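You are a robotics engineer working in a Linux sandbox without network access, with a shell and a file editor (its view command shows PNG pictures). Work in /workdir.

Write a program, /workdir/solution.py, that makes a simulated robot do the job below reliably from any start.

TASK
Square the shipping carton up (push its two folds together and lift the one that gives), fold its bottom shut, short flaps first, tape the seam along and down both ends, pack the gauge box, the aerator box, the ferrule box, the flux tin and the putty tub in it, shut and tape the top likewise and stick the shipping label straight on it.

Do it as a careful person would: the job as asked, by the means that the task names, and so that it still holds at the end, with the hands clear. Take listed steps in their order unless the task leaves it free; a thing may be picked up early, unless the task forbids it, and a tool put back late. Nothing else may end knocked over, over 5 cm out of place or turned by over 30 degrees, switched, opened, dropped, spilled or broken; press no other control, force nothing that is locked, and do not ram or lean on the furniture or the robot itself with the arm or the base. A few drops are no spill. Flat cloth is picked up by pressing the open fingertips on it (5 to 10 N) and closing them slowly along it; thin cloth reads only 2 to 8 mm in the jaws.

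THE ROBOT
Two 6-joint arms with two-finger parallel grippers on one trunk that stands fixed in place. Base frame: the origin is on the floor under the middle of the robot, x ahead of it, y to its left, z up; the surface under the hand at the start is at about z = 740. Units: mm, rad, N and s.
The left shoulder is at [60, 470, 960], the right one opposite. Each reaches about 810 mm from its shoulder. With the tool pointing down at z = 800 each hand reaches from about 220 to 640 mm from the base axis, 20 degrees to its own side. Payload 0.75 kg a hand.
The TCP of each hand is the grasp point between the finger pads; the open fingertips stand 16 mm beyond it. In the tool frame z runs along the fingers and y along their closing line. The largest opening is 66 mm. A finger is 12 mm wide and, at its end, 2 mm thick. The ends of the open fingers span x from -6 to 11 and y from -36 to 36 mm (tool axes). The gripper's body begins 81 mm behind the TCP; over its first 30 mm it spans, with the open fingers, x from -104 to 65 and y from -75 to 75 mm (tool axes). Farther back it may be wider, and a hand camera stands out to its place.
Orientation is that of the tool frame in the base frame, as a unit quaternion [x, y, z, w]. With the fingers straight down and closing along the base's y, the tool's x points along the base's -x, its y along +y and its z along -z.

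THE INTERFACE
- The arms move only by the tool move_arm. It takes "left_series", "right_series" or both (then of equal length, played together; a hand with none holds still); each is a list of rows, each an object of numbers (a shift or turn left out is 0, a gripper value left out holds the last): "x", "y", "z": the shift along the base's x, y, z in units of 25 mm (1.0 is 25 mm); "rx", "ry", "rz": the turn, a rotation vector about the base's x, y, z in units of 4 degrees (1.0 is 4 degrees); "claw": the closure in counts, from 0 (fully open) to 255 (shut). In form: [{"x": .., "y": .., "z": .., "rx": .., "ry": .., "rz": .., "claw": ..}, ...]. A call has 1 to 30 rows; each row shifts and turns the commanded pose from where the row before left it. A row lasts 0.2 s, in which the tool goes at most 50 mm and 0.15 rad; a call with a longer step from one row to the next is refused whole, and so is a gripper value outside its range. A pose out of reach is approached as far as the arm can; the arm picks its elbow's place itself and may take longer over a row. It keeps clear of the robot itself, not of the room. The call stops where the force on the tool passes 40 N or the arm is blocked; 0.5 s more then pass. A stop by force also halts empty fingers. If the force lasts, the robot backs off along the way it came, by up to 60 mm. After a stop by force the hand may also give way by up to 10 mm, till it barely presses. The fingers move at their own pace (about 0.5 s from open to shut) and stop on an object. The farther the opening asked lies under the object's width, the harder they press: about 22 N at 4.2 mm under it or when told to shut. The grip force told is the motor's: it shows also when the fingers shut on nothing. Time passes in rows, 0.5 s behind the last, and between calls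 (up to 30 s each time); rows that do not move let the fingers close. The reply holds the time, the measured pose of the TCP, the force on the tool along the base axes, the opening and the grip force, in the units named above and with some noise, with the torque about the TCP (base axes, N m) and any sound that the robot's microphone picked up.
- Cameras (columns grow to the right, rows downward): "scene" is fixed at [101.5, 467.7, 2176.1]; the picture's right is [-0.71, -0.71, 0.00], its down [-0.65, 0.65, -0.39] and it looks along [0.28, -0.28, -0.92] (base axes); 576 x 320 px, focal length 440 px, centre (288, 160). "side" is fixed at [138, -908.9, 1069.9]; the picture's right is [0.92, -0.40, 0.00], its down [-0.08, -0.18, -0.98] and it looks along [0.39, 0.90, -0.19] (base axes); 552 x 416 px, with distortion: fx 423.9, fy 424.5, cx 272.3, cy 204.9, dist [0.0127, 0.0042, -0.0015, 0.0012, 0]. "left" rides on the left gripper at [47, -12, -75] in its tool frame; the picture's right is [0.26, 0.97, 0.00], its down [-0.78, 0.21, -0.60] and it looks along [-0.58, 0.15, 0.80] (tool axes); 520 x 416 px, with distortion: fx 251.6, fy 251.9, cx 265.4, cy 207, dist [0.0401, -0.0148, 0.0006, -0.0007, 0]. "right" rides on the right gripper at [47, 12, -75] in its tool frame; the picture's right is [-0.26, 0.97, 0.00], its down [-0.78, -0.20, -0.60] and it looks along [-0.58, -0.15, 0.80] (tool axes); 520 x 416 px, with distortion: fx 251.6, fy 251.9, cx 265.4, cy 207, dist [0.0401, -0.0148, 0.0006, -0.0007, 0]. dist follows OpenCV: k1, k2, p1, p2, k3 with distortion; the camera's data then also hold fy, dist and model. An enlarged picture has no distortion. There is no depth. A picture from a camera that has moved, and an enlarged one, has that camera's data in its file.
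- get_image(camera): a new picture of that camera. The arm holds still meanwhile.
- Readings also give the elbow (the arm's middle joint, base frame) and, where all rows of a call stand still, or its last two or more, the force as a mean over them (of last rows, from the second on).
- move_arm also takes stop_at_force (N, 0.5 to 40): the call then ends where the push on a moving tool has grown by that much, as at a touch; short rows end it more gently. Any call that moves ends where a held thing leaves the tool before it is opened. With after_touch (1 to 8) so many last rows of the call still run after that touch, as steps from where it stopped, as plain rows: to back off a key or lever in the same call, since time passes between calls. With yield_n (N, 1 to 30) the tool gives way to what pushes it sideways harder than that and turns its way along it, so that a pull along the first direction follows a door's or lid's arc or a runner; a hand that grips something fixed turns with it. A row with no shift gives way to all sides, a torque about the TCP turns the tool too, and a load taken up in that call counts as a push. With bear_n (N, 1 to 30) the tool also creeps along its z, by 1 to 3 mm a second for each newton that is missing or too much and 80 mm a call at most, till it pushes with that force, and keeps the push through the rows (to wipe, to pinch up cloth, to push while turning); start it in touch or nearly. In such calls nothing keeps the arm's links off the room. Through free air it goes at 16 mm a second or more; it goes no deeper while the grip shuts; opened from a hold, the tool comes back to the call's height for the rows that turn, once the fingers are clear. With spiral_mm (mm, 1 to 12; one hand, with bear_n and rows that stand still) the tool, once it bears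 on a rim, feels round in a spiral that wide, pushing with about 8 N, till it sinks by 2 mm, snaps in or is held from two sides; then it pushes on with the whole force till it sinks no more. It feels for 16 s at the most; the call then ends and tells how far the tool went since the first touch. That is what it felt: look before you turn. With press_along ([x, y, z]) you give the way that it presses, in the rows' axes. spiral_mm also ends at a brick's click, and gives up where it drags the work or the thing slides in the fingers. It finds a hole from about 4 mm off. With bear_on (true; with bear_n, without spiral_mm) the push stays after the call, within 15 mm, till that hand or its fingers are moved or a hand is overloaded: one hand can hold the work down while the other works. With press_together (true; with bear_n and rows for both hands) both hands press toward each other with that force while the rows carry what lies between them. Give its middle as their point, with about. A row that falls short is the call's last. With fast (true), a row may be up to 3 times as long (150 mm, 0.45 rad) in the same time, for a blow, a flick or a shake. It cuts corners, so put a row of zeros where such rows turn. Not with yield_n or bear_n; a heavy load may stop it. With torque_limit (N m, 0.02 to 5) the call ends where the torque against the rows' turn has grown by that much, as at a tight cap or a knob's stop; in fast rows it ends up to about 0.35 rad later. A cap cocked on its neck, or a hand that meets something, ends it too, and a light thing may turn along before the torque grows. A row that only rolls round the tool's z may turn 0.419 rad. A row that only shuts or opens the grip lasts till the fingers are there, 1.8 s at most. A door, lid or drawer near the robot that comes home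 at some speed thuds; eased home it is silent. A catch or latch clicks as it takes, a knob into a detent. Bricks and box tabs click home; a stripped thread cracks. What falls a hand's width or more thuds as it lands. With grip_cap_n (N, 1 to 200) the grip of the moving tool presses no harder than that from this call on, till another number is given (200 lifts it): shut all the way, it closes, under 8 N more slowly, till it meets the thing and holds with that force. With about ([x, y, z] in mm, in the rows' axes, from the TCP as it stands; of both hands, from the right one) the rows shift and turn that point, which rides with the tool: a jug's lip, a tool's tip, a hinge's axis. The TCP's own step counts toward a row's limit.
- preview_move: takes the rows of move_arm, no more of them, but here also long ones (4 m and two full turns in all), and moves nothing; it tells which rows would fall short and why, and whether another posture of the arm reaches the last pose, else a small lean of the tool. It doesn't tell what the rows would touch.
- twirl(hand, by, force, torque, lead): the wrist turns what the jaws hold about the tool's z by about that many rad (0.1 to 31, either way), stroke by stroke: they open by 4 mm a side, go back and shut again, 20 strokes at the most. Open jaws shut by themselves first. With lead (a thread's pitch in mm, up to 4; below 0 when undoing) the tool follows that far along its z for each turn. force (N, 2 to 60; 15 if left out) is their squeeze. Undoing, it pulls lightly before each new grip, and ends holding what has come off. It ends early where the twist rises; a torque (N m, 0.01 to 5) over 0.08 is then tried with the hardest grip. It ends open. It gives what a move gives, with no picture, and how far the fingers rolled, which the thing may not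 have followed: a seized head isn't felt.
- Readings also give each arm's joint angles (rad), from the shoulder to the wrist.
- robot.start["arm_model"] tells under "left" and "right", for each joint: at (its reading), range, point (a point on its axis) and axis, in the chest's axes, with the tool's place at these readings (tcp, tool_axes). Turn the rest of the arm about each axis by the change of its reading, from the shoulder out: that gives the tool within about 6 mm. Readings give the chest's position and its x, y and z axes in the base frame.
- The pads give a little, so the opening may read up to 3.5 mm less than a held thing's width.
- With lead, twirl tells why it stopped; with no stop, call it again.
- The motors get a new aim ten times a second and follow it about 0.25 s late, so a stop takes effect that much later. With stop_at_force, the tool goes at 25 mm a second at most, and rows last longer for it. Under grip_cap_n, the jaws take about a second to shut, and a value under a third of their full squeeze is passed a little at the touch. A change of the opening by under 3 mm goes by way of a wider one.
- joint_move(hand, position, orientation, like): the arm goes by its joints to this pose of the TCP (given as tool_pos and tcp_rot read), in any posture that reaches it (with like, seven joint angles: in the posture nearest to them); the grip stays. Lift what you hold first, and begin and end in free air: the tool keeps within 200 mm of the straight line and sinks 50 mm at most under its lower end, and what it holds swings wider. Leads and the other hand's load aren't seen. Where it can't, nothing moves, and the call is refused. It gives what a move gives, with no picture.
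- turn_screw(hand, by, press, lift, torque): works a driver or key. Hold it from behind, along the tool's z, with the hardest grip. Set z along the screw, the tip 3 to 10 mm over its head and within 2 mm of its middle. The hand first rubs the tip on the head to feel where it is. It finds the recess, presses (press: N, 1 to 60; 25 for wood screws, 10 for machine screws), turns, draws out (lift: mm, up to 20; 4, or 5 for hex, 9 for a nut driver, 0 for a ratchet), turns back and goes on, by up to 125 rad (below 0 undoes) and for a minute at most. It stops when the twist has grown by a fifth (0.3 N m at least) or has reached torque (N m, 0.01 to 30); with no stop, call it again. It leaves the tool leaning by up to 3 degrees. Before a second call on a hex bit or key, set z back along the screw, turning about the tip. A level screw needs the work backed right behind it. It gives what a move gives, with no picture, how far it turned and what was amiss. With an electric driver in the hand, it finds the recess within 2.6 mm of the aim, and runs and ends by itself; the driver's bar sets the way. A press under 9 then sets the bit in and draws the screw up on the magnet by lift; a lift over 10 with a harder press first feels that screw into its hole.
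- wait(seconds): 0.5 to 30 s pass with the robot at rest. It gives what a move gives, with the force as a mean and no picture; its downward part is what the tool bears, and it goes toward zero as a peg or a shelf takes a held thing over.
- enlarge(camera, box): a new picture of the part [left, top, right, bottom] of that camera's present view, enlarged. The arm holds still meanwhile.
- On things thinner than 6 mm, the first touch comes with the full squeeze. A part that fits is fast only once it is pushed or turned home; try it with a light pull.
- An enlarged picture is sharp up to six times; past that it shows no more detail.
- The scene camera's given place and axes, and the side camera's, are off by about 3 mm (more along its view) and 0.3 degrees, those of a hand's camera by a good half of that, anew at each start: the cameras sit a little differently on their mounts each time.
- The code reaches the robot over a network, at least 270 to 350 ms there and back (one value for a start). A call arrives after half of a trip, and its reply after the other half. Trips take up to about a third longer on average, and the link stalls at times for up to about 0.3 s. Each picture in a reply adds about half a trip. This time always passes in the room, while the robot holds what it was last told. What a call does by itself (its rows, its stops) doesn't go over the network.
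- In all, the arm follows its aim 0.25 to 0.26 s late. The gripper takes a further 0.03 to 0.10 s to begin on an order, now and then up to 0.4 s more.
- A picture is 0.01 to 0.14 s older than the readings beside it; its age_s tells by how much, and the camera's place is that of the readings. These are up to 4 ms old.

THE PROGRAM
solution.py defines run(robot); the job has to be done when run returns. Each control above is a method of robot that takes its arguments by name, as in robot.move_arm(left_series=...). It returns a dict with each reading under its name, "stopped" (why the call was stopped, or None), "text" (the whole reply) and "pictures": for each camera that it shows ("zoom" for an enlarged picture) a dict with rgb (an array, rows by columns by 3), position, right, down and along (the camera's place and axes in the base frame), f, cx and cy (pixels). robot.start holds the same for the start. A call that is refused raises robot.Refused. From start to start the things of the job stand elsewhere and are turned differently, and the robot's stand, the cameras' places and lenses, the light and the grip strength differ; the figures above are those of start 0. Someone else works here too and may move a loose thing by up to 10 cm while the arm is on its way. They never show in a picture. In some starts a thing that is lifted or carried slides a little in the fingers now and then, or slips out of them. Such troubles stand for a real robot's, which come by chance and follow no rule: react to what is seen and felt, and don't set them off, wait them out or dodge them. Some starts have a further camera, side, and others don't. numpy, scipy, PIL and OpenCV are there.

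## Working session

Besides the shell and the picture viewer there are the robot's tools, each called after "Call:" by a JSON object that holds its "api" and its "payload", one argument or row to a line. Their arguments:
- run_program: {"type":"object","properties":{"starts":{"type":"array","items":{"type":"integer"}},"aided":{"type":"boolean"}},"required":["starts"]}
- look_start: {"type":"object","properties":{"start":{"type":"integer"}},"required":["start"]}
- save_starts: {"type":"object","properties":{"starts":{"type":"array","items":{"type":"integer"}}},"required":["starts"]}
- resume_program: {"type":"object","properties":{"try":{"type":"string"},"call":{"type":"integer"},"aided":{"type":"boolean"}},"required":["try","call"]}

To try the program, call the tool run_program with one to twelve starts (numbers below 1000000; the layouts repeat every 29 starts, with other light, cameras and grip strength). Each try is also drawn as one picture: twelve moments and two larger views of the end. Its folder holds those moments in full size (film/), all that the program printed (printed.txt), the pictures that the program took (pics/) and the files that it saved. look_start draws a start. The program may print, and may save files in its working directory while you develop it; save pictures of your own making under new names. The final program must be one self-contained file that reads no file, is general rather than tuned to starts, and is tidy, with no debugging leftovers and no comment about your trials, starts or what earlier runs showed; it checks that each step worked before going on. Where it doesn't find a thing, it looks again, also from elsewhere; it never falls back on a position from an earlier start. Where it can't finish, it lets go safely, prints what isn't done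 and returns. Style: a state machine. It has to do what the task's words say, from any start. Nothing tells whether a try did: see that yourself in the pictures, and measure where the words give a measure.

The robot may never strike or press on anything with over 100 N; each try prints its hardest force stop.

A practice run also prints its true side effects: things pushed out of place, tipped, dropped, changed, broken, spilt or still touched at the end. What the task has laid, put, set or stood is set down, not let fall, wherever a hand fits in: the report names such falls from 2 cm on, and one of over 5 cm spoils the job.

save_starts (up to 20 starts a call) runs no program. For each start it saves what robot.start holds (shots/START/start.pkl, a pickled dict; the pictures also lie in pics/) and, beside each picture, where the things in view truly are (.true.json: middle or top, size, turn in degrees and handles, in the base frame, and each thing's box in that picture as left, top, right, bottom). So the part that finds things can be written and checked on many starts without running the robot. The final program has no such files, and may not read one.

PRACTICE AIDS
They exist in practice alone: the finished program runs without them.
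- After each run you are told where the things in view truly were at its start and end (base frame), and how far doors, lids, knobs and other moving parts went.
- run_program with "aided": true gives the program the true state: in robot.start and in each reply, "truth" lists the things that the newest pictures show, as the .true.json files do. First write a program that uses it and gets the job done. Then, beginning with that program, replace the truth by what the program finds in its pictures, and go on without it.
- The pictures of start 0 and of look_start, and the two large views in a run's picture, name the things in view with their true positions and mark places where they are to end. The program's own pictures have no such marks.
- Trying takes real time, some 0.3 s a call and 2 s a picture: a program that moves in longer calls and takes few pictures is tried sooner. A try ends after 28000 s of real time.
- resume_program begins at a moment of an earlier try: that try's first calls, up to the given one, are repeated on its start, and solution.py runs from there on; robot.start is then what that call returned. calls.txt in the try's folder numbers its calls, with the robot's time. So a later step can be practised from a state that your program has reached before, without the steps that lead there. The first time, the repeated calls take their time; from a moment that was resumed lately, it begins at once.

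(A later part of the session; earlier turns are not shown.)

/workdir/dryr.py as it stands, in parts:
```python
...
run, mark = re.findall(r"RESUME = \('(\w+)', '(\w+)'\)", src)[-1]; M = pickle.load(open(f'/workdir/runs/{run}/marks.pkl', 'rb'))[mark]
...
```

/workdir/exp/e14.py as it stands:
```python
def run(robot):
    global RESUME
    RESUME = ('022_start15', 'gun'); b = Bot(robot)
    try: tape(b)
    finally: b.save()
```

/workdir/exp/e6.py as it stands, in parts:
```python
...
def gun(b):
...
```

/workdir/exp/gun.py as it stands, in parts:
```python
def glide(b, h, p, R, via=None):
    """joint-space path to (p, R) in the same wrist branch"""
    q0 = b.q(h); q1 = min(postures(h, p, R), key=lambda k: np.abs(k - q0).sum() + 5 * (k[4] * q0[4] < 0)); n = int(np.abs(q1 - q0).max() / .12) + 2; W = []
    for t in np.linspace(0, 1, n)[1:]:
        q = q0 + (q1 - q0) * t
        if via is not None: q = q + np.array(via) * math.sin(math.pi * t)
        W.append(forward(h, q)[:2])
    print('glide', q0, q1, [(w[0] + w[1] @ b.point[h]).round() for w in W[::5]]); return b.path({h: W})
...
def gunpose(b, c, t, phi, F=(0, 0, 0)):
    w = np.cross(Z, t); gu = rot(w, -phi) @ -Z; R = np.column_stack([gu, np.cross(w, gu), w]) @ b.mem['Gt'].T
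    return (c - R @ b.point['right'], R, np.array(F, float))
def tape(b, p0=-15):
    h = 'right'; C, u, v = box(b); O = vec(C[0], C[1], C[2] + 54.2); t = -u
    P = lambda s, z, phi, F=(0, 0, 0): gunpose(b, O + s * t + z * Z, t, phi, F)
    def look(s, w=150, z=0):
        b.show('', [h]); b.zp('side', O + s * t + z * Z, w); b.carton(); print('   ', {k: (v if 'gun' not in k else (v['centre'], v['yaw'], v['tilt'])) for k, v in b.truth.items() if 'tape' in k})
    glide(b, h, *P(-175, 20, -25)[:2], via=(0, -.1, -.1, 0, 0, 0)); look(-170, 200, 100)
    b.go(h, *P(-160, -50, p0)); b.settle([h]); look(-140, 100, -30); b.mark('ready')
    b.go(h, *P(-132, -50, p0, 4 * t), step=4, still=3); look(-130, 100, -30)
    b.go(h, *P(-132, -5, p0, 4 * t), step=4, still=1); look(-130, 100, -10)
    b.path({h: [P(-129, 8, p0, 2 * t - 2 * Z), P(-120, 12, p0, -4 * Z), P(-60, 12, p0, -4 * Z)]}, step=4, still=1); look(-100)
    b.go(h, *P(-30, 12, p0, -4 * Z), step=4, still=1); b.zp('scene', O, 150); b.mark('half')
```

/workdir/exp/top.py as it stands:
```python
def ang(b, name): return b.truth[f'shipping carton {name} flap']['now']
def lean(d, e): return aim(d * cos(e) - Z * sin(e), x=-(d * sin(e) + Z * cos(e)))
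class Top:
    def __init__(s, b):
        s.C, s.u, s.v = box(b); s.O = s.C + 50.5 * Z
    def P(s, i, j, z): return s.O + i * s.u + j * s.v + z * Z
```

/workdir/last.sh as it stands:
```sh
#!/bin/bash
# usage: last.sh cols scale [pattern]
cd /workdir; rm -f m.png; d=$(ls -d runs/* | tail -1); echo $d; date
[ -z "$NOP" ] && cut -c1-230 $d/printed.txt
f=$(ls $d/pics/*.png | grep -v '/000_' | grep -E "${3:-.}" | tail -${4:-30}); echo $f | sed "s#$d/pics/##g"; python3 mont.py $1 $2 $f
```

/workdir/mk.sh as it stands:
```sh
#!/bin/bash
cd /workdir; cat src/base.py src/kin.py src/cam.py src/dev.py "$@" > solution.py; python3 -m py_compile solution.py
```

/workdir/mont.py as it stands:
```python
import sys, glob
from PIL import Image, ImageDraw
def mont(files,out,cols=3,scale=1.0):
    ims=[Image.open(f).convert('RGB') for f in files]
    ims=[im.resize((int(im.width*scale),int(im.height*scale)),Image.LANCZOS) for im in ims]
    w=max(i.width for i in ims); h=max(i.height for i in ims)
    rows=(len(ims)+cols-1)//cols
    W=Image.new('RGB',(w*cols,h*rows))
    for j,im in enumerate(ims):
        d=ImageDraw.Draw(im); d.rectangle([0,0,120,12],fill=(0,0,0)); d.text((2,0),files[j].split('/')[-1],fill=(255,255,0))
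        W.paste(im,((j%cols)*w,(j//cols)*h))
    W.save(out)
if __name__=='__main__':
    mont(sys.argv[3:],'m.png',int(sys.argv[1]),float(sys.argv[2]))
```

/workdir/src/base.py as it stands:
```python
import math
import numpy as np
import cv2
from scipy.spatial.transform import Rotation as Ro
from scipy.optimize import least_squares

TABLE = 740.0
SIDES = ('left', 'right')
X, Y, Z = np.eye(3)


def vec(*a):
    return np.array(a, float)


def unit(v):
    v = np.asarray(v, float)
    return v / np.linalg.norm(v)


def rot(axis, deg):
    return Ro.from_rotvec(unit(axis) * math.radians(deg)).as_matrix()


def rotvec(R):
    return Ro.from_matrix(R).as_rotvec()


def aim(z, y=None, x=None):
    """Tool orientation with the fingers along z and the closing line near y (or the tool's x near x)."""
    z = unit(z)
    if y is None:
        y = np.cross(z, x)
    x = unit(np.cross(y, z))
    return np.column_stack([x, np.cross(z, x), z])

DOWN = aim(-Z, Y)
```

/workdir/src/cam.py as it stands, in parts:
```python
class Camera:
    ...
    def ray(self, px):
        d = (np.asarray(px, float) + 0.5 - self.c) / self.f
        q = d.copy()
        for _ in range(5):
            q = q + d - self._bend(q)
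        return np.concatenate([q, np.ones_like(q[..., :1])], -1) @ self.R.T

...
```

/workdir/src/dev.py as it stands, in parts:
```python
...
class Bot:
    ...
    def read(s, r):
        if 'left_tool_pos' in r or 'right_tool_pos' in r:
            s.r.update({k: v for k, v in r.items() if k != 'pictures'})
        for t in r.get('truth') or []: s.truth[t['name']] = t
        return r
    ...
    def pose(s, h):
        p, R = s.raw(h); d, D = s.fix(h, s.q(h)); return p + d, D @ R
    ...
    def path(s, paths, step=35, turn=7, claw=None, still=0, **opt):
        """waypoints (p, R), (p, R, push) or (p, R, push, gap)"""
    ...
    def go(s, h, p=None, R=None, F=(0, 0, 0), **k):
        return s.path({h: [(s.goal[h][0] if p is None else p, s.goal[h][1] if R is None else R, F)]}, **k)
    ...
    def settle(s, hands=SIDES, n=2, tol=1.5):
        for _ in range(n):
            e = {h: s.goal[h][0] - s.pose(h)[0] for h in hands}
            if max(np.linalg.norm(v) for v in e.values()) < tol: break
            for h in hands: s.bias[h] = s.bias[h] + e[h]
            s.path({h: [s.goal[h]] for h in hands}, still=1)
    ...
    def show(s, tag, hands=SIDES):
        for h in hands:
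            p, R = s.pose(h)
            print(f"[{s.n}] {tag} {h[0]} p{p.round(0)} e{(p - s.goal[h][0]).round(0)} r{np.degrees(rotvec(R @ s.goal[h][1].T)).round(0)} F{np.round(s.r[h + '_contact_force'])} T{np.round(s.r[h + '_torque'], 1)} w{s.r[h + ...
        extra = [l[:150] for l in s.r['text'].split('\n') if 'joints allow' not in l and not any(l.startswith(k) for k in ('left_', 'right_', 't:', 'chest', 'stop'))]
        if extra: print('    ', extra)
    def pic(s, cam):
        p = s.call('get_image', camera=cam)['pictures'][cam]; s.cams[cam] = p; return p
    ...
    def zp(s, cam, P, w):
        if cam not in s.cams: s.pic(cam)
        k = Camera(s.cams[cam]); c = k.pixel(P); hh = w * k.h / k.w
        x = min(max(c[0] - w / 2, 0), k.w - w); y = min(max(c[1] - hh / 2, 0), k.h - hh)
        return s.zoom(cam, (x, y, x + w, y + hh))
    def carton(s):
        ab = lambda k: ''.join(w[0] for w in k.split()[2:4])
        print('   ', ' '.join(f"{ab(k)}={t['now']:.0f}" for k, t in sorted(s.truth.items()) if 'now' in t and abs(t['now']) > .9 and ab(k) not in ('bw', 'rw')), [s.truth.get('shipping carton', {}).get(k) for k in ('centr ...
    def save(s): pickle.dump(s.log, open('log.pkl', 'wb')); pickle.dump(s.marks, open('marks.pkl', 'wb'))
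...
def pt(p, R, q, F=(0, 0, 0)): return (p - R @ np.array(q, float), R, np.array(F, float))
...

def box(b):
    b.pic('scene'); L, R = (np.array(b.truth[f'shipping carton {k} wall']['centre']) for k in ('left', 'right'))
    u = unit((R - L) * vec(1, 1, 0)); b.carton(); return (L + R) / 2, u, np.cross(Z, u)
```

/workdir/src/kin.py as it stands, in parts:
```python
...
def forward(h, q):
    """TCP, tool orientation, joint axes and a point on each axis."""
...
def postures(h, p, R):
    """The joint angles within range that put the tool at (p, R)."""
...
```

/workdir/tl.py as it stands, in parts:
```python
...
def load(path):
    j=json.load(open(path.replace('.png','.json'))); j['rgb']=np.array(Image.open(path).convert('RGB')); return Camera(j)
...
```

View /workdir/m.png

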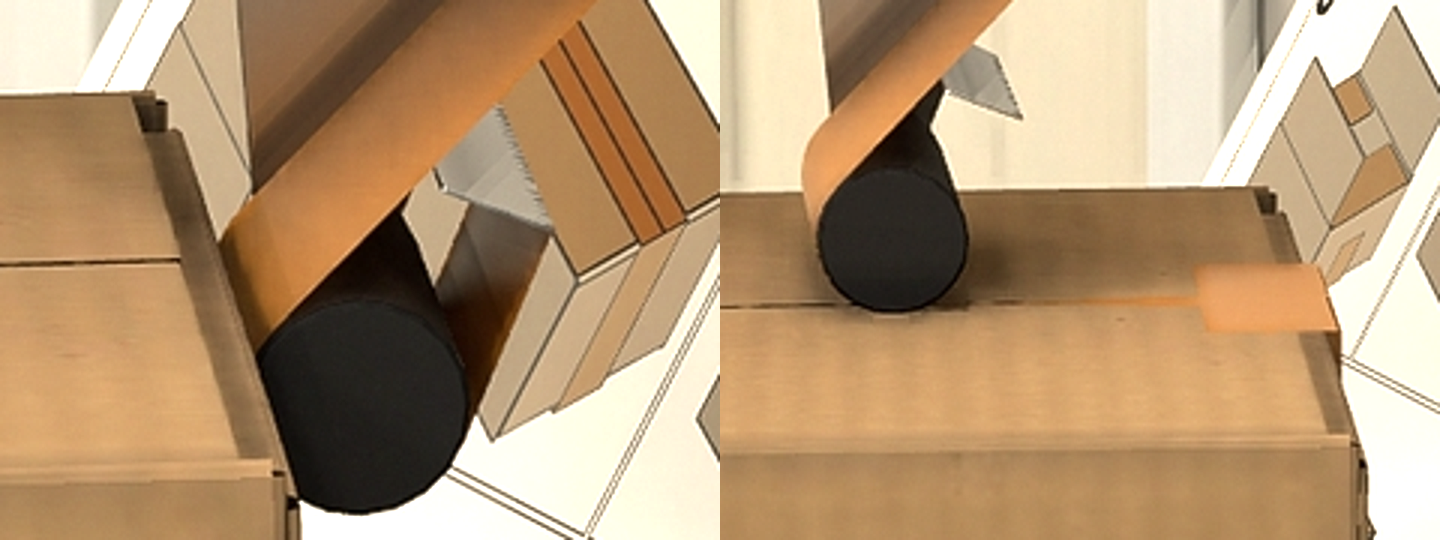

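```bash
cd /workdir; cat tl.py | head -30; cat > t12.py <<'EOF'
from tl import *
d = 'runs/023_start15/pics/'
sin = lambda a: math.sin(math.radians(a)); cos = lambda a: math.cos(math.radians(a))
u = vec(cos(-27), sin(-27), 0); v = np.cross(Z, u); O = vec(451, -120, 930)
def plane(k, px, off):
    r = k.ray(px); t = ((O + off * v - k.p) @ v) / (r @ v); P = k.p + t * r - O; return np.round([-P @ u, P[2]], 1)
k = load(d + '232_zoom.png'); s = 1 / .8
for name, px, off in (('roller', (234, 307), -25), ('hub', (253, 160), -29), ('plate low', (210, 272), 28), ('plate mid', (197, 220), 28), ('plate top', (159, 89), 28), ('plate top2', (222, 58), 28), ('handle end', (187, 100), -10), ('handle', (146, 5), -10), ('blade', (262, 285), -25)):
    print(name, plane(k, np.array(px) * s, off))
for f, px in (('236', (756 - 460, 260)), ('238', (1235 - 920, 258)), ('241', (305, 525 - 333)), ('243', (649 - 460, 493 - 333))):
    k = load(d + f + '_zoom.png'); print(f, plane(k, np.array(px) * s, -25))
k = load(d + '236_zoom.png'); print('corner', plane(k, np.array((729 - 460, 163)) * s, -85))
EOF
python3 t12.py
```

```text
exec(open('/workdir/src/base.py').read()); exec(open("/workdir/src/cam.py").read()); exec(open("/workdir/src/kin.py").read())
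import json, pickle, glob, sys
from PIL import Image
np.set_printoptions(suppress=True, linewidth=200, precision=2)
def load(path):
    j=json.load(open(path.replace('.png','.json'))); j['rgb']=np.array(Image.open(path).convert('RGB')); return Camera(j)
def grid(o,u,v,ur,vr,res=1.0):
    a=np.arange(ur[0],ur[1],res); b=np.arange(vr[1],vr[0],-res)
    return o+a[None,:,None]*u+b[:,None,None]*v
def tile(ims,cols,out='m.png'):
    h=max(i.shape[0] for i in ims); w=max(i.shape[1] for i in ims); rows=(len(ims)+cols-1)//cols
    W=np.zeros((rows*h,cols*w,3),np.uint8)
    for k,i in enumerate(ims):
        if i.ndim==2: i=np.dstack([i]*3)
        W[(k//cols)*h:(k//cols)*h+i.shape[0],(k%cols)*w:(k%cols)*w+i.shape[1]]=i
    Image.fromarray(W).save(out)
roller [-148.4   -5.8]
hub [-160.1  109.7]
plate low [-134.1   11.2]
plate mid [-122.8   54.7]
plate top [-91.3 159.6]
plate top2 [-141.   183.4]
handle end [-110.9  153.3]
handle [-79.6 222.8]
blade [-170.1   11.8]
236 [-137.5  -59.9]
238 [-135.4  -59.1]
241 [-130.9  -12.3]
243 [-50.1  11.8]
corner [-120.7   -4. ]
```

```bash
cd /workdir
python3 - <<'EOF'
s = open('src/dev.py').read()
i = s.index("def box(b):")
s = s[:i] + '''def box(b):
    b.pic('scene'); t = b.truth['shipping carton']; u = vec(cos(t['yaw']), sin(t['yaw']), 0); v = np.cross(Z, u); b.carton()
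    return np.array(t['centre']) + 81.5 * v * b.mem.get('side', 1), u, v
'''
open('src/dev.py', 'w').write(s)
s = open('exp/gun.py').read()
i = s.index("def tape(b")
s = s[:i] + '''def tape(b, p0=-3):
    h = 'right'; C, u, v = box(b); O = vec(C[0], C[1], C[2] + 54.2); t = -u
    P = lambda s, z, phi, F=(0, 0, 0): gunpose(b, O + s * t + z * Z, t, phi, F)
    def look(s, w=150, z=0):
        b.show('', [h]); b.zp('side', O + s * t + z * Z, w); b.carton(); print('   ', {k: (v if 'gun' not in k else (v['centre'], v['yaw'], v['tilt'])) for k, v in b.truth.items() if 'tape' in k})
    glide(b, h, *P(-165, 20, -25)[:2], via=(0, -.1, -.1, 0, 0, 0))
    b.path({h: [P(-165, -30, -15), P(-148, -55, p0)]}, step=15); b.settle([h]); b.mark('ready')
    b.go(h, *P(-130, -55, p0, 4 * t), step=4, still=3); look(-130, 100, -30)
    b.path({h: [P(-130, -30, p0 - 4, 4 * t), P(-130, -10, -12, 4 * t)]}, step=4, still=1); look(-130, 100, -10)
    b.path({h: [P(-127, 6, -15, 3 * t - 2 * Z), P(-116, 12, -17, 2 * t - 5 * Z), P(-40, 12, -20, 2 * t - 6 * Z)]}, step=5, still=1); look(-100); b.mark('half')
    g = b.goal['left']; d = rot(Z, -50) @ u; L = lambda z, F=0: pt(O - 15 * u + 64 * v + z * Z, lean(d, 38), (9, 0, 16), -F * Z) + (0,)
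    b.path({'left': [(g[0] + 25 * Z, g[1]), (g[0] + 40 * Z - 40 * u + 70 * v, g[1]), L(35)]}, step=15); b.settle(['left']); b.path({'left': [L(0, 16)]}, step=8, still=1); b.show('side', ['left']); look(0, 220); b.mark('side')
    b.go(h, *P(105, 12, -40, 2 * t - 6 * Z), step=6, still=1); look(60, 200)
    b.path({h: [P(120, 12, -45, 2 * t - 5 * Z), P(129, 4, -48, -2 * t - 3 * Z), P(130, -10, -50, -4 * t - 2 * Z), P(130, -66, -50, -4 * t - 2 * Z)]}, step=4, still=1); look(125, 100, -30); b.mark('end')
    for s, z, phi in ((130, -66, -40), (134, -66, -31), (137, -64, -23)):
        b.go(h, *P(s, z, phi, -6 * t - 2 * Z), step=4, turn=2, still=1); look(125, 100, -30)
    b.go(h, *P(170, -50, -30), step=5, still=1); look(125, 130, -30); b.zp('scene', O, 150); b.mark('cut')
'''
open('exp/gun.py', 'w').write(s)
EOF
./mk.sh exp/top.py exp/gun.py exp/e14.py; python3 dryr.py | grep -v "red tape" | sed 's/array//g'
```

```text
glide [-0.49 -0.3   2.36  0.81  0.63  1.91] [ 0.56  0.31  1.03 -0.02  1.08 -0.67] [([ 616., -517.,  962.]), ([ 629., -341., 1045.]), ([ 585., -239., 1040.]), ([ 563., -213.,  991.]), ([ 586., -205.,  953.])]
MARK ready 193
MARK half 200
MARK side 205
MARK end 211
MARK cut 220
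```

Call:
{"api": "resume_program", "payload": {
  "try": "022_start15",
  "call": 187,
  "aided": true
}}

```text
start 15: the program ran to its end; ended at 493 s after 33 calls; force stops 0; side effects: sold carton back bottom is still touched; sold gun is still touched; picture: runs/024_start15/film.png
truly, at the start (base frame, mm): shipping carton middle [488.0, -7.0, 742.0], turned -87.0 degrees; gauge box middle [335.0, 358.0, 758.0], turned 168.0 degrees; shipping carton inside top [443.0, -10.0, 828.0], turned -87.0 degrees; aerator box middle [601.0, 275.0, 755.0], turned -17.0 degrees; ferrule box middle [498.0, 234.0, 754.0], turned 122.0 degrees; flux tin middle [503.0, 367.0, 752.0], turned -37.0 degrees; putty tub middle [379.0, 246.0, 759.0], turned 8.0 degrees; shipping label middle [698.0, -391.0, 815.0], turned -83.0 degrees; shipping carton front bottom flap middle [394.0, -12.0, 742.0], turned to 0.0 degrees (shut 90.0, open 0.0); shipping carton left bottom flap middle [396.0, 23.0, 749.0], turned to 0.0 degrees (shut 90.0, open 0.0); shipping carton back bottom flap middle [402.0, -182.0, 752.0], turned to 0.0 degrees (shut 90.0, open 0.0); shipping carton left wall middle [486.0, 28.0, 749.0], turned to 2.0 degrees (shut 90.0, open 0.0); shipping carton right bottom flap middle [408.0, -217.0, 745.0], turned to -0.0 degrees (shut 90.0, open 0.0); shipping carton back wall middle [496.0, -177.0, 752.0], turned to 178.0 degrees (shut 90.0, open 0.0); shipping carton right wall middle [498.0, -212.0, 745.0], turned to 2.0 degrees (shut 90.0, open 0.0); shipping carton left top flap middle [576.0, 32.0, 749.0], turned to 0.0 degrees (shut 90.0, open 0.0)
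truly, at the end (base frame, mm): shipping carton middle [411.0, -198.0, 876.0], turned -27.0 degrees; gauge box middle [335.0, 358.0, 758.0], turned 168.0 degrees; shipping carton inside top [450.0, -120.0, 921.0], turned -27.0 degrees; aerator box middle [601.0, 275.0, 755.0], turned -17.0 degrees; ferrule box middle [498.0, 180.0, 754.0], turned 124.0 degrees; flux tin middle [503.0, 367.0, 752.0], turned -37.0 degrees; putty tub middle [379.0, 246.0, 759.0], turned 8.0 degrees; shipping label middle [698.0, -391.0, 815.0], turned -83.0 degrees; shipping carton back bottom flap middle [471.0, -82.0, 927.0], turned to 90.3 degrees (shut 90.0, open 0.0); shipping carton back wall middle [490.0, -43.0, 876.0], turned to 90.2 degrees (shut 90.0, open 0.0); shipping carton left bottom flap middle [381.0, -85.0, 923.0], turned to 90.7 degrees (shut 90.0, open 0.0); red tape gun middle [290.0, -47.0, 1076.0], turned -35.0 degrees; shipping carton front bottom flap middle [430.0, -159.0, 927.0], turned to 90.3 degrees (shut 90.0, open 0.0); shipping carton right bottom flap middle [521.0, -156.0, 923.0], turned to 90.8 degrees (shut 90.0, open 0.0); shipping carton left wall middle [342.0, -65.0, 876.0], turned to 89.8 degrees (shut 90.0, open 0.0); shipping carton back top flap middle [491.0, -43.0, 783.0], turned to -0.8 degrees (shut 90.0, open 0.0)
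truly, parts that move: shipping carton front bottom flap turns from 90 (shut) to 0 (open) degrees: 0 at the start, 0 to 90.3 on the way, 90.3 at the end; shipping carton left bottom flap turns from 90 (shut) to 0 (open) degrees: 0 at the start, 0 to 90.7 on the way, 90.7 at the end; shipping carton back bottom flap turns from 90 (shut) to 0 (open) degrees: 0 at the start, 0 to 90.3 on the way, 90.3 at the end; shipping carton left wall turns from 90 (shut) to 0 (open) degrees: 2 at the start, 2 to 89.8 on the way, 89.8 at the end; shipping carton right bottom flap turns from 90 (shut) to 0 (open) degrees: -0 at the start, -0 to 90.8 on the way, 90.8 at the end; shipping carton back wall turns from 90 (shut) to 0 (open) degrees: 178 at the start, 90.2 to 178 on the way, 90.2 at the end; shipping carton right wall turns from 90 (shut) to 0 (open) degrees: 2 at the start, 2 to 89.8 on the way, 89.8 at the end; shipping carton left top flap turns from 90 (shut) to 0 (open) degrees: 0 at the start, -0.2 to 0 on the way, -0.2 at the end
4]  r p[ 583. -187. 1079.] e[-3.  2.  1.] r[-1.  4. -1.] F[10. -1. -6.] T[-0.4 -1.   0.2] w22.7
    bb=90 fb=90 lb=90 lw=90 rb=90 [[411.0, -197.0, 876.0], -27.0, 90]
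    {'red tape gun': ([599.0, -210.0, 1014.0], -57.0, 87)}
[197]  r p[ 555. -169. 1126.] e[-3.  6.  1.] r[-1.  5. -1.] F[14.  1. -2.] T[-0.1 -0.8  0.3] w23.0
     ['heard: rip']
    bb=90 fb=90 lb=90 lw=90 rb=90 [[411.0, -197.0, 876.0], -27.0, 90]
    {'red tape gun': ([580.0, -195.0, 1065.0], -38.0, 87)}
[199]  r p[ 442. -110. 1147.] e[-11.  11.   4.] r[-1.  5. -1.] F[10.  8.  6.] T[-0.1  0.1  0.2] w21.9
     ['heard: rip, rip, rip']
    bb=90 fb=90 lb=90 lw=90 rb=90 [[411.0, -197.0, 876.0], -27.0, 90]
    {'red tape gun': ([473.0, -138.0, 1091.0], -36.0, 87)}
MARK half 200
[204] side l p[459. -50. 946.] e[-3.  3. -1.] r[ 0.  1. -1.] F[ 4. -3. 21.] T[-0.1  0.1 -0.1] w0.0
[204]  r p[ 441. -110. 1147.] e[-12.  12.   4.] r[-1.  5. -1.] F[7. 5. 3.] T[ 0.  -0.   0.1] w21.9
    bb=90 fb=90 lb=90 lw=90 rb=90 [[412.0, -196.0, 876.0], -27.0, 90]
    {'red tape gun': ([472.0, -138.0, 1091.0], -35.0, 88)}
MARK side 205
[207]  r p[ 243.  -15. 1115.] e[-22.  10.  -4.] r[-1.  5. -1.] F[ 0. -6. -5.] T[0.  0.4 0. ] w21.7
    bb=90 fb=90 lb=90 lw=90 rb=90 [[412.0, -196.0, 876.0], -27.0, 90]
    {'red tape gun': ([290.0, -48.0, 1074.0], -30.0, 88)}
[210]  r p[ 224.   -1. 1060.] e[ 8. -0. 40.] r[-4. -5.  1.] F[-0.  2. 14.] T[-1.  -1.9  0.3] w24.4
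    bb=90 fb=90 lb=90 lw=90 rb=90 [[411.0, -197.0, 876.0], -27.0, 90]
    {'red tape gun': ([285.0, -36.0, 1049.0], -28.0, 82)}
MARK end 211
[212]  r p[ 257.  -22. 1083.] e[15. -8. 42.] r[-5. -5.  1.] F[-2.  0.  9.] T[-0.7 -1.8  0.1] w24.7
     ['heard: rip']
    bb=90 fb=90 lb=90 lw=90 rb=90 [[411.0, -198.0, 876.0], -27.0, 90]
    {'red tape gun': ([316.0, -58.0, 1062.0], -30.0, 80)}
[214]  r p[ 282.  -34. 1104.] e[18. -9. 49.] r[-4. -6.  1.] F[-3. -1.  8.] T[-0.9 -1.5 -0.2] w25.1
    bb=90 fb=90 lb=90 lw=90 rb=90 [[411.0, -198.0, 876.0], -27.0, 90]
    {'red tape gun': ([337.0, -69.0, 1074.0], -30.0, 81)}
[216]  r p[ 306.  -48. 1119.] e[ 20. -12.  54.] r[-3. -7.  1.] F[-3. -1. 12.] T[-0.9 -1.3 -0.2] w25.4
    bb=90 fb=90 lb=91 lw=90 rb=91 [[411.0, -198.0, 876.0], -27.0, 90]
    {'red tape gun': ([357.0, -79.0, 1082.0], -29.0, 82)}
[218]  r p[ 237.  -11. 1107.] e[ 2. -1. 35.] r[-2. -2.  1.] F[ 2. -8.  5.] T[-0.9 -1.1  0.3] w27.3
    bb=90 fb=90 lb=91 lw=90 rb=91 [[411.0, -198.0, 876.0], -27.0, 90]
    {'red tape gun': ([290.0, -47.0, 1076.0], -35.0, 73)}
MARK cut 220
```

```bash
cd /workdir; NOP=1 ./last.sh 4 0.65 'zoom'
```

```text
runs/024_start15
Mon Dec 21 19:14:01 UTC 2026
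237_zoom.png 240_zoom.png 242_zoom.png 247_zoom.png 251_zoom.png 254_zoom.png 256_zoom.png 258_zoom.png 260_zoom.png 263_zoom.png 264_zoom.png
```

View /workdir/m.png

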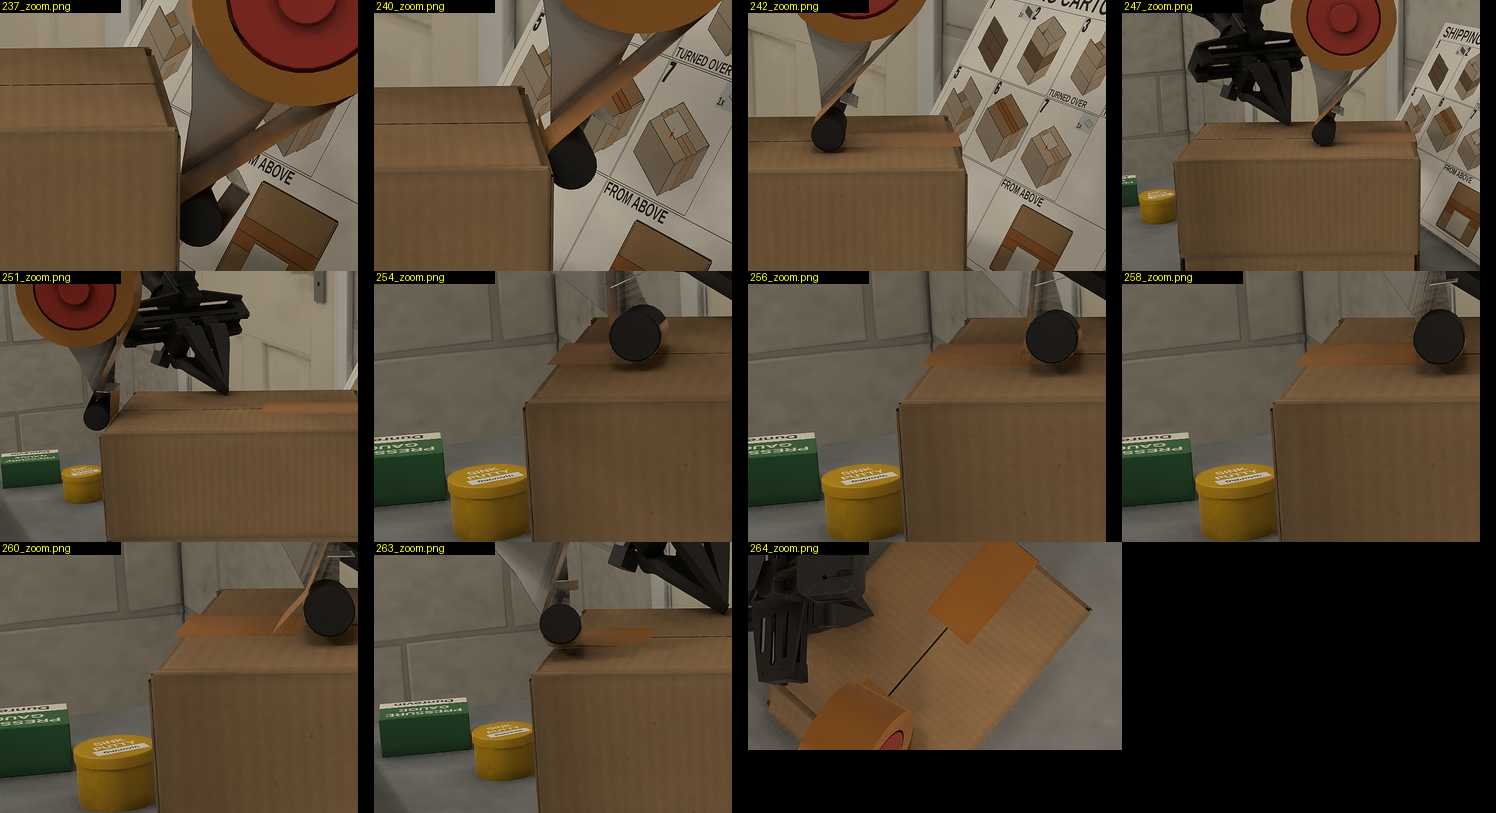

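```bash
cd /workdir
head -5 runs/024_start15/printed.txt | cut -c1-200; grep -v -E "^(left_|right_|chest|t:|\{|left j|right j|stops so|.* times;)" runs/024_start15/texts.txt | cut -c1-160 | tr '\n' ' '; python3 - <<'EOF'
from PIL import Image, ImageEnhance
d = 'runs/024_start15/pics/'
m = Image.new('RGB', (1500, 760))
for i, (f, b) in enumerate((('240', (230, 130, 430, 330)), ('242', (60, 100, 260, 300)), ('247', (270, 130, 400, 260)), ('251', (100, 150, 230, 280)), ('260', (230, 0, 552, 322)), ('263', (140, 30, 400, 290)))):
    m.paste(Image.open(d + f + '_zoom.png').convert('RGB').crop(b).crop((0, 0, b[2] - b[0], int((b[3] - b[1]) * .76))).resize((500, 380), Image.BICUBIC), (500 * (i % 3), 380 * (i // 3)))
ImageEnhance.Brightness(m).enhance(1.7).save('m.png')
EOF
```

```text
    bb=90 fb=90 lb=90 lw=90 rb=90 [[411.0, -197.0, 876.0], -27.0, 90]
glide [-0.48 -0.28  2.39  0.81  0.62  1.91] [ 0.56  0.31  1.03 -0.02  1.08 -0.67] [array([ 608., -509.,  936.]), array([ 625., -337., 1025.]), array([ 582., -237., 1027.]), array([ 562., -212.,  984.]
UNREACH right [ 601.8  -196.04 1103.03] [ 0.33  0.67  0.59  0.39  1.43 -0.78]
UNREACH right [ 597.19 -195.25 1111.18] [ 0.33  0.67  0.59  0.39  1.43 -0.78]
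MARK ready 193
== 188 get_image taken == 189 move_arm == 190 move_arm == 191 move_arm == 192 move_arm == 193 move_arm == 194 move_arm == 195 get_image taken == 196 enlarge == 197 move_arm heard: rip == 198 enlarge == 199 move_arm heard: rip, rip, rip == 200 enlarge == 201 move_arm == 202 move_arm == 203 move_arm == 204 move_arm == 205 enlarge == 206 move_arm heard: snap == 207 move_arm == 208 enlarge == 209 move_arm heard: rip, rip == 210 move_arm == 211 enlarge == 212 move_arm heard: rip == 213 enlarge == 214 move_arm == 215 enlarge == 216 move_arm == 217 enlarge == 218 move_arm == 219 enlarge == 220 enlarge 
```

View /workdir/m.png

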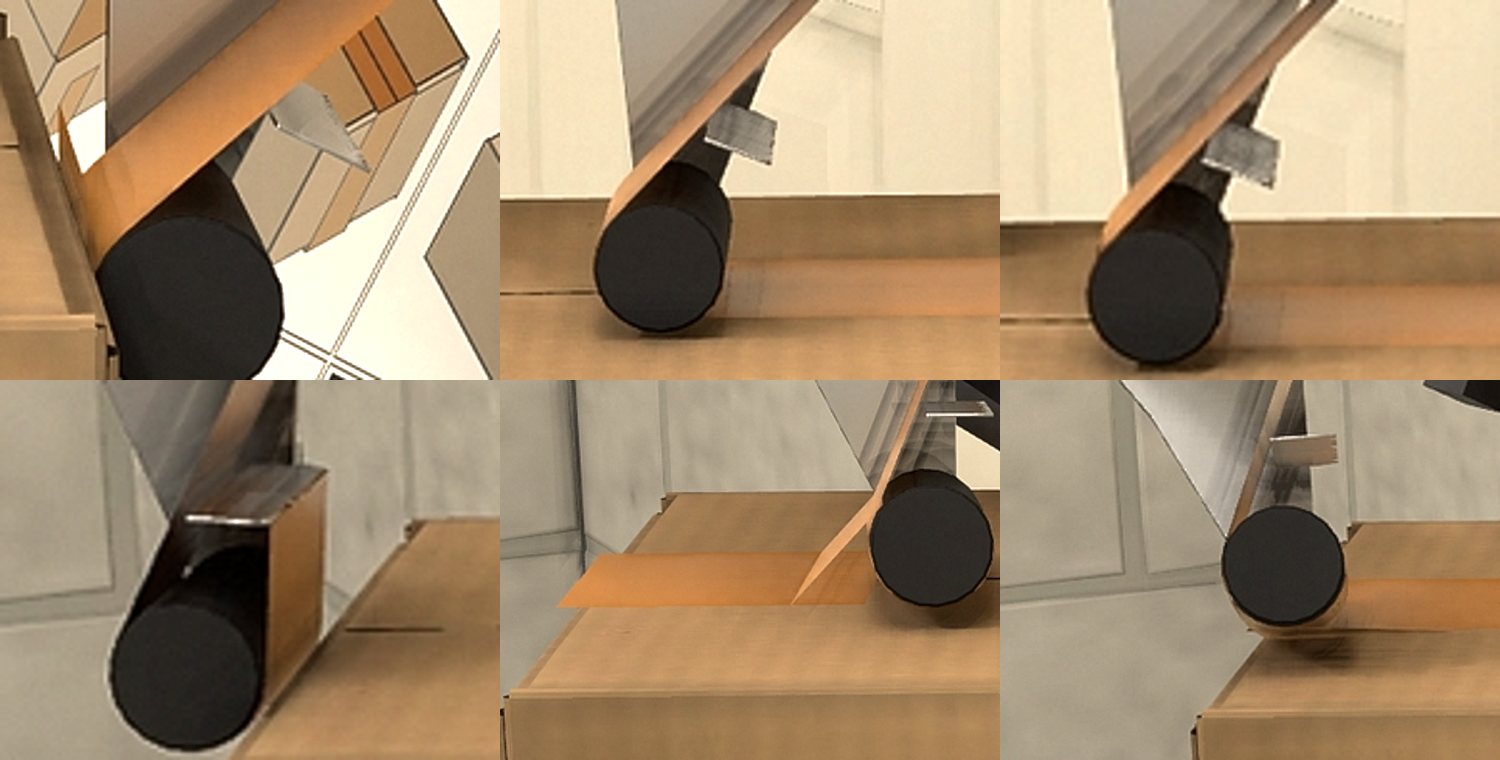

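```bash
cd /workdir; cat > t13.py <<'EOF'
from tl import *
LAG = np.radians([.25, .55, .5, .27, .2, .3]); STIFF = vec(70, 220, 220, 35, 65, 12) * 1000
for r in ('022_start15', '023_start15', '024_start15'):
  print(r)
  for e in pickle.load(open(f'runs/{r}/log.pkl', 'rb'))[-9 if r[2] == '2' else 0:][:9]:
    if e[0] != 'right' or e[1] is None: continue
    h, cmd, raw, q, qq, F, T = e
    f = postures(h, *cmd); g = postures(h, *raw)
    if not f: print('unreach'); continue
    qc = min(f, key=lambda k: np.abs(k - q).sum()); qr = min(g, key=lambda k: np.abs(k - q).sum()); p, R, A, O = forward(h, q); com = p + R @ vec(55, -10, 75)
    print(raw[0].round(), 'dq', np.degrees(qr - qc).round(1), 'dir', np.sign(np.round(qq[-1] - qq[max(0, len(qq) - 4)], 3)).astype(int), 'perN', np.degrees(np.cross(A, com - O) @ -Z / STIFF).round(2), np.round(F), np.round(T, 1))
EOF
python3 t13.py
```

```text
022_start15
[ 374. -550.  934.] dq [ 0.7 -0.3  0.1 -1.3  0.1  1.2] dir [-1  1  1  1 -1 -1] perN [ 0.    0.1   0.1  -0.2   0.01 -0.02] [1. 1. 4.] [0.1 0.1 0.1]
[ 364. -542.  842.] dq [-0.2 -0.1  0.2 -0.2 -0.6  0.3] dir [ 1  1  1  1  1 -1] perN [ 0.    0.1   0.08 -0.11 -0.16 -0.03] [ 1. -2.  4.] [-0.   0.1 -0.1]
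[ 397. -516.  815.] dq [-0.4  0.1  0.5 -1.3 -0.2  0.9] dir [ 1  1 -1  1 -1 -1] perN [ 0.    0.11  0.08 -0.06 -0.18 -0.03] [-4.  1.  3.] [-0.   0.2 -0.1]
[ 400. -516.  822.] dq [-0.2  1.   0.7  0.3 -0.2 -0.7] dir [ 1 -1 -1 -1 -1  1] perN [ 0.    0.11  0.08 -0.07 -0.18 -0.03] [-1. -1. -6.] [-0.  -0.1  0.1]
[ 402. -518.  772.] dq [-0.2  0.2  0.4 -0.5 -0.5  0.8] dir [ 0  1 -1  1  1 -1] perN [ 0.    0.11  0.07 -0.03 -0.2  -0.03] [-4. -0.  5.] [ 0.   0.2 -0. ]
[ 403. -518.  771.] dq [ 0.3  0.4 -0.2 -0.2 -0.1  0.3] dir [-1  1  1  1  1 -1] perN [ 0.    0.11  0.06 -0.03 -0.2  -0.04] [1. 0. 2.] [ 0.1 -0.1  0.1]
[ 396. -519.  769.] dq [ 0.3  0.5 -0.3 -0.2 -0.4  0.5] dir [-1 -1  1 -1  1 -1] perN [ 0.    0.11  0.06 -0.03 -0.2  -0.03] [ 4. -0.  1.] [ 0.   0.2 -0.1]
[ 391. -547.  959.] dq [ 0.8  1.   1.9 -0.7 -0.6  0.2] dir [-1 -1 -1 -1  1  1] perN [ 0.    0.1   0.11 -0.21  0.05 -0.02] [  1.   1. -10.] [-0.2  0.2 -0. ]
023_start15
[ 540. -160. 1122.] dq [-0.3  0.6  2.1  0.5  0.2  0.4] dir [ 1  1 -1 -1  1 -1] perN [0.   0.15 0.11 0.07 0.12 0.12] [-6. -4. -7.] [ 0.1  0.5 -0.1]
[ 558. -177. 1063.] dq [-0.5  0.2  1.5 -0.6  0.1  0.1] dir [-1  1  1  1 -1 -1] perN [ 0.    0.15  0.11 -0.01  0.1   0.08] [ 2.  0. -0.] [-0.2  0.1 -0.1]
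[ 560. -168. 1079.] dq [-1.1  0.5  2.3 -0.4 -0.1 -0.3] dir [ 1  1 -1 -1  1  1] perN [0.   0.15 0.11 0.   0.1  0.08] [-11.  -9. -10.] [ 0.  -0.1 -0.1]
[ 559. -168. 1079.] dq [-1.2  1.4  1.5 -0.5  0.2 -0.3] dir [ 1 -1  1 -1  1  1] perN [0.   0.15 0.11 0.   0.1  0.08] [-4. -5. -9.] [ 0.1 -0.3  0. ]
[ 544. -166. 1078.] dq [-4.3  2.1  1.  -2.4 -1.2 -1.3] dir [ 1 -1  1 -1 -1  1] perN [0.   0.15 0.11 0.01 0.1  0.08] [20.  0. -1.] [-0.4 -1.4 -0.2]
[ 539. -157. 1126.] dq [-3.3  0.7  1.8 -2.5 -0.9 -1.2] dir [ 0  1 -1 -1  1  1] perN [0.   0.15 0.1  0.01 0.1  0.08] [ -6. -12. -13.] [-0.7 -1.6 -0.2]
[ 470. -115. 1148.] dq [-0.8  1.5 -0.4  0.   0.3 -0.7] dir [ 1 -1  1 -1 -1  1] perN [0.   0.14 0.1  0.04 0.1  0.08] [12.  6.  8.] [-0.2 -0.1  0.1]
[ 442. -102. 1147.] dq [-0.9  1.   0.5  0.2 -0.4 -0.9] dir [ 1 -1  1 -1 -1  1] perN [0.   0.14 0.1  0.05 0.1  0.09] [10.  7.  7.] [-0.2 -0.1  0.2]
024_start15
[ 552. -179. 1123.] dq [-0.5  0.4  2.5  0.8 -0.1  0.3] dir [ 1  1 -1 -1  1 -1] perN [0.   0.15 0.11 0.06 0.12 0.12] [-11.  -6. -11.] [ 0.3  0.3 -0.1]
[ 606. -208. 1058.] dq [ 0.2  0.9  1.8 -0.7  0.1 -0.5] dir [-1  1 -1  1  1  1] perN [ 0.    0.16  0.09 -0.1   0.07  0.03] [-17.  -5. -11.] [ 0.  -0.1  0.1]
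unreach
unreach
[ 586. -193. 1079.] dq [-1.9  2.2  1.5 -1.9 -0.7 -1.4] dir [ 1 -1  1 -1 -1 -1] perN [ 0.    0.15  0.09 -0.09  0.06  0.02] [10. -1. -6.] [-0.4 -1.   0.2]
[ 558. -174. 1124.] dq [-2.   2.9  0.3 -0.8  0.3 -1.3] dir [ 1 -1  1 -1 -1  1] perN [ 0.    0.15  0.1  -0.03  0.09  0.06] [14.  1. -2.] [-0.1 -0.8  0.3]
[ 446. -116. 1142.] dq [-0.6  1.7 -0.1  0.4  0.6 -0.4] dir [ 1 -1  1 -1 -1  1] perN [0.   0.14 0.1  0.07 0.09 0.09] [10.  8.  6.] [-0.1  0.1  0.2]
```

```bash
cd /workdir; cat > exp/e14.py <<'EOF'
def heard(r): return [l[7:] for l in r['text'].split('\n') if l.startswith('heard')]
def run(robot):
    global RESUME
    RESUME = ('024_start15', 'side'); b = Bot(robot)
    try:
        h = 'right'; C, u, v = box(b); O = vec(C[0], C[1], C[2] + 54.2); t = -u
        P = lambda s, z, phi, F=(0, 0, 0): gunpose(b, O + s * t + z * Z, t, phi, F)
        def step(s, z, phi, F, pic=True, **k):
            r = b.go(h, *P(s, z, phi, F), **k); p, R = b.pose(h); c = p + R @ b.point[h] - O
            print(b.n, (s, z, phi), 'roller', vec(c @ t, c @ v, c[2]).round(), 'F', np.round(b.r['right_contact_force']), 'w', b.r['right_gripper_width'], heard(r))
            if pic: b.zp('side', O + (c @ t) * t + 10 * Z, 92)
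            return 'snap' in r['text']
        for s in (-34, -28, -20, -10, 0, 15, 30):
            if step(s, 12, -20 - (s + 40) * 20 / 145, 2 * t - 6 * Z, step=6): break
    finally: b.save()
EOF
./mk.sh exp/top.py exp/gun.py exp/e14.py; python3 dryr.py | head -3
```

```text
207 (-34, 12, -20.82758620689655) roller [-2. -2. 30.] F [7. 5. 3.] w 21.9 []
210 (-28, 12, -21.655172413793103) roller [ 4. -2. 29.] F [7. 5. 3.] w 21.9 []
212 (-20, 12, -22.758620689655174) roller [13. -2. 29.] F [7. 5. 3.] w 21.9 []
```

Call:
{"api": "resume_program", "payload": {
  "try": "024_start15",
  "call": 205,
  "aided": true
}}

```text
start 15: the program ran to its end; ended at 473 s after 16 calls; force stops 0; side effects: sold carton back bottom is still touched; sold gun is still touched; picture: runs/025_start15/film.png
truly, at the start (base frame, mm): shipping carton middle [488.0, -7.0, 742.0], turned -87.0 degrees; gauge box middle [335.0, 358.0, 758.0], turned 168.0 degrees; shipping carton inside top [443.0, -10.0, 828.0], turned -87.0 degrees; aerator box middle [601.0, 275.0, 755.0], turned -17.0 degrees; ferrule box middle [498.0, 234.0, 754.0], turned 122.0 degrees; flux tin middle [503.0, 367.0, 752.0], turned -37.0 degrees; putty tub middle [379.0, 246.0, 759.0], turned 8.0 degrees; shipping label middle [698.0, -391.0, 815.0], turned -83.0 degrees; shipping carton front bottom flap middle [394.0, -12.0, 742.0], turned to 0.0 degrees (shut 90.0, open 0.0); shipping carton left bottom flap middle [396.0, 23.0, 749.0], turned to 0.0 degrees (shut 90.0, open 0.0); shipping carton back bottom flap middle [402.0, -182.0, 752.0], turned to 0.0 degrees (shut 90.0, open 0.0); shipping carton left wall middle [486.0, 28.0, 749.0], turned to 2.0 degrees (shut 90.0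, open 0.0); shipping carton right bottom flap middle [408.0, -217.0, 745.0], turned to -0.0 degrees (shut 90.0, open 0.0); shipping carton back wall middle [496.0, -177.0, 752.0], turned to 178.0 degrees (shut 90.0, open 0.0); shipping carton right wall middle [498.0, -212.0, 745.0], turned to 2.0 degrees (shut 90.0, open 0.0); shipping carton left top flap middle [576.0, 32.0, 749.0], turned to 0.0 degrees (shut 90.0, open 0.0)
truly, at the end (base frame, mm): shipping carton middle [412.0, -196.0, 876.0], turned -27.0 degrees; gauge box middle [335.0, 358.0, 758.0], turned 168.0 degrees; shipping carton inside top [451.0, -118.0, 921.0], turned -27.0 degrees; aerator box middle [601.0, 275.0, 755.0], turned -17.0 degrees; ferrule box middle [498.0, 180.0, 754.0], turned 124.0 degrees; flux tin middle [503.0, 367.0, 752.0], turned -37.0 degrees; putty tub middle [379.0, 246.0, 759.0], turned 8.0 degrees; shipping label middle [698.0, -391.0, 815.0], turned -83.0 degrees; shipping carton back bottom flap middle [472.0, -80.0, 927.0], turned to 90.3 degrees (shut 90.0, open 0.0); shipping carton back wall middle [491.0, -41.0, 876.0], turned to 90.2 degrees (shut 90.0, open 0.0); shipping carton left bottom flap middle [382.0, -83.0, 923.0], turned to 90.0 degrees (shut 90.0, open 0.0); red tape gun middle [386.0, -93.0, 1089.0], turned -31.0 degrees; shipping carton front bottom flap middle [432.0, -157.0, 927.0], turned to 90.2 degrees (shut 90.0, open 0.0); shipping carton right bottom flap middle [522.0, -154.0, 923.0], turned to 90.0 degrees (shut 90.0, open 0.0); shipping carton left wall middle [343.0, -63.0, 876.0], turned to 89.8 degrees (shut 90.0, open 0.0); shipping carton right wall middle [560.0, -174.0, 876.0], turned to 89.8 degrees (shut 90.0, open 0.0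)
truly, parts that move: shipping carton front bottom flap turns from 90 (shut) to 0 (open) degrees: 0 at the start, 0 to 90.3 on the way, 90.2 at the end; shipping carton left bottom flap turns from 90 (shut) to 0 (open) degrees: 0 at the start, 0 to 90 on the way, 90 at the end; shipping carton back bottom flap turns from 90 (shut) to 0 (open) degrees: 0 at the start, 0 to 90.3 on the way, 90.3 at the end; shipping carton left wall turns from 90 (shut) to 0 (open) degrees: 2 at the start, 2 to 89.8 on the way, 89.8 at the end; shipping carton right bottom flap turns from 90 (shut) to 0 (open) degrees: -0 at the start, -0 to 90 on the way, 90 at the end; shipping carton back wall turns from 90 (shut) to 0 (open) degrees: 178 at the start, 90.2 to 178 on the way, 90.2 at the end; shipping carton right wall turns from 90 (shut) to 0 (open) degrees: 2 at the start, 2 to 89.8 on the way, 89.8 at the end; shipping carton left top flap turns from 90 (shut) to 0 (open) degrees: 0 at the start, -0.2 to 0 on the way, -0.2 at the end
    bb=90 fb=90 lb=90 lw=90 rb=90 [[412.0, -196.0, 876.0], -27.0, 90]
207 (-34, 12, -20.82758620689655) roller [-4. -7. 14.] F [8. 8. 6.] w 22.0 ['rip']
210 (-28, 12, -21.655172413793103) roller [ 1. -6. 14.] F [8. 8. 6.] w 22.0 []
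212 (-20, 12, -22.758620689655174) roller [ 7. -6. 14.] F [9. 7. 6.] w 22.0 []
214 (-10, 12, -24.137931034482758) roller [19. -6. 13.] F [8. 8. 6.] w 22.0 ['rip']
216 (0, 12, -25.517241379310345) roller [29. -7. 13.] F [7. 6. 3.] w 22.0 []
218 (15, 12, -27.586206896551722) roller [47. -8. 13.] F [6. 6. 2.] w 22.0 ['rip']
220 (30, 12, -29.655172413793103) roller [62. -7. 12.] F [6. 8. 2.] w 22.0 ['rip']
```

```bash
cd /workdir; NOP=1 ./last.sh 3 0.8 'zoom'
```

```text
runs/025_start15
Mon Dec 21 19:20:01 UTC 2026
248_zoom.png 252_zoom.png 254_zoom.png 256_zoom.png 258_zoom.png 260_zoom.png 262_zoom.png 264_zoom.png
```

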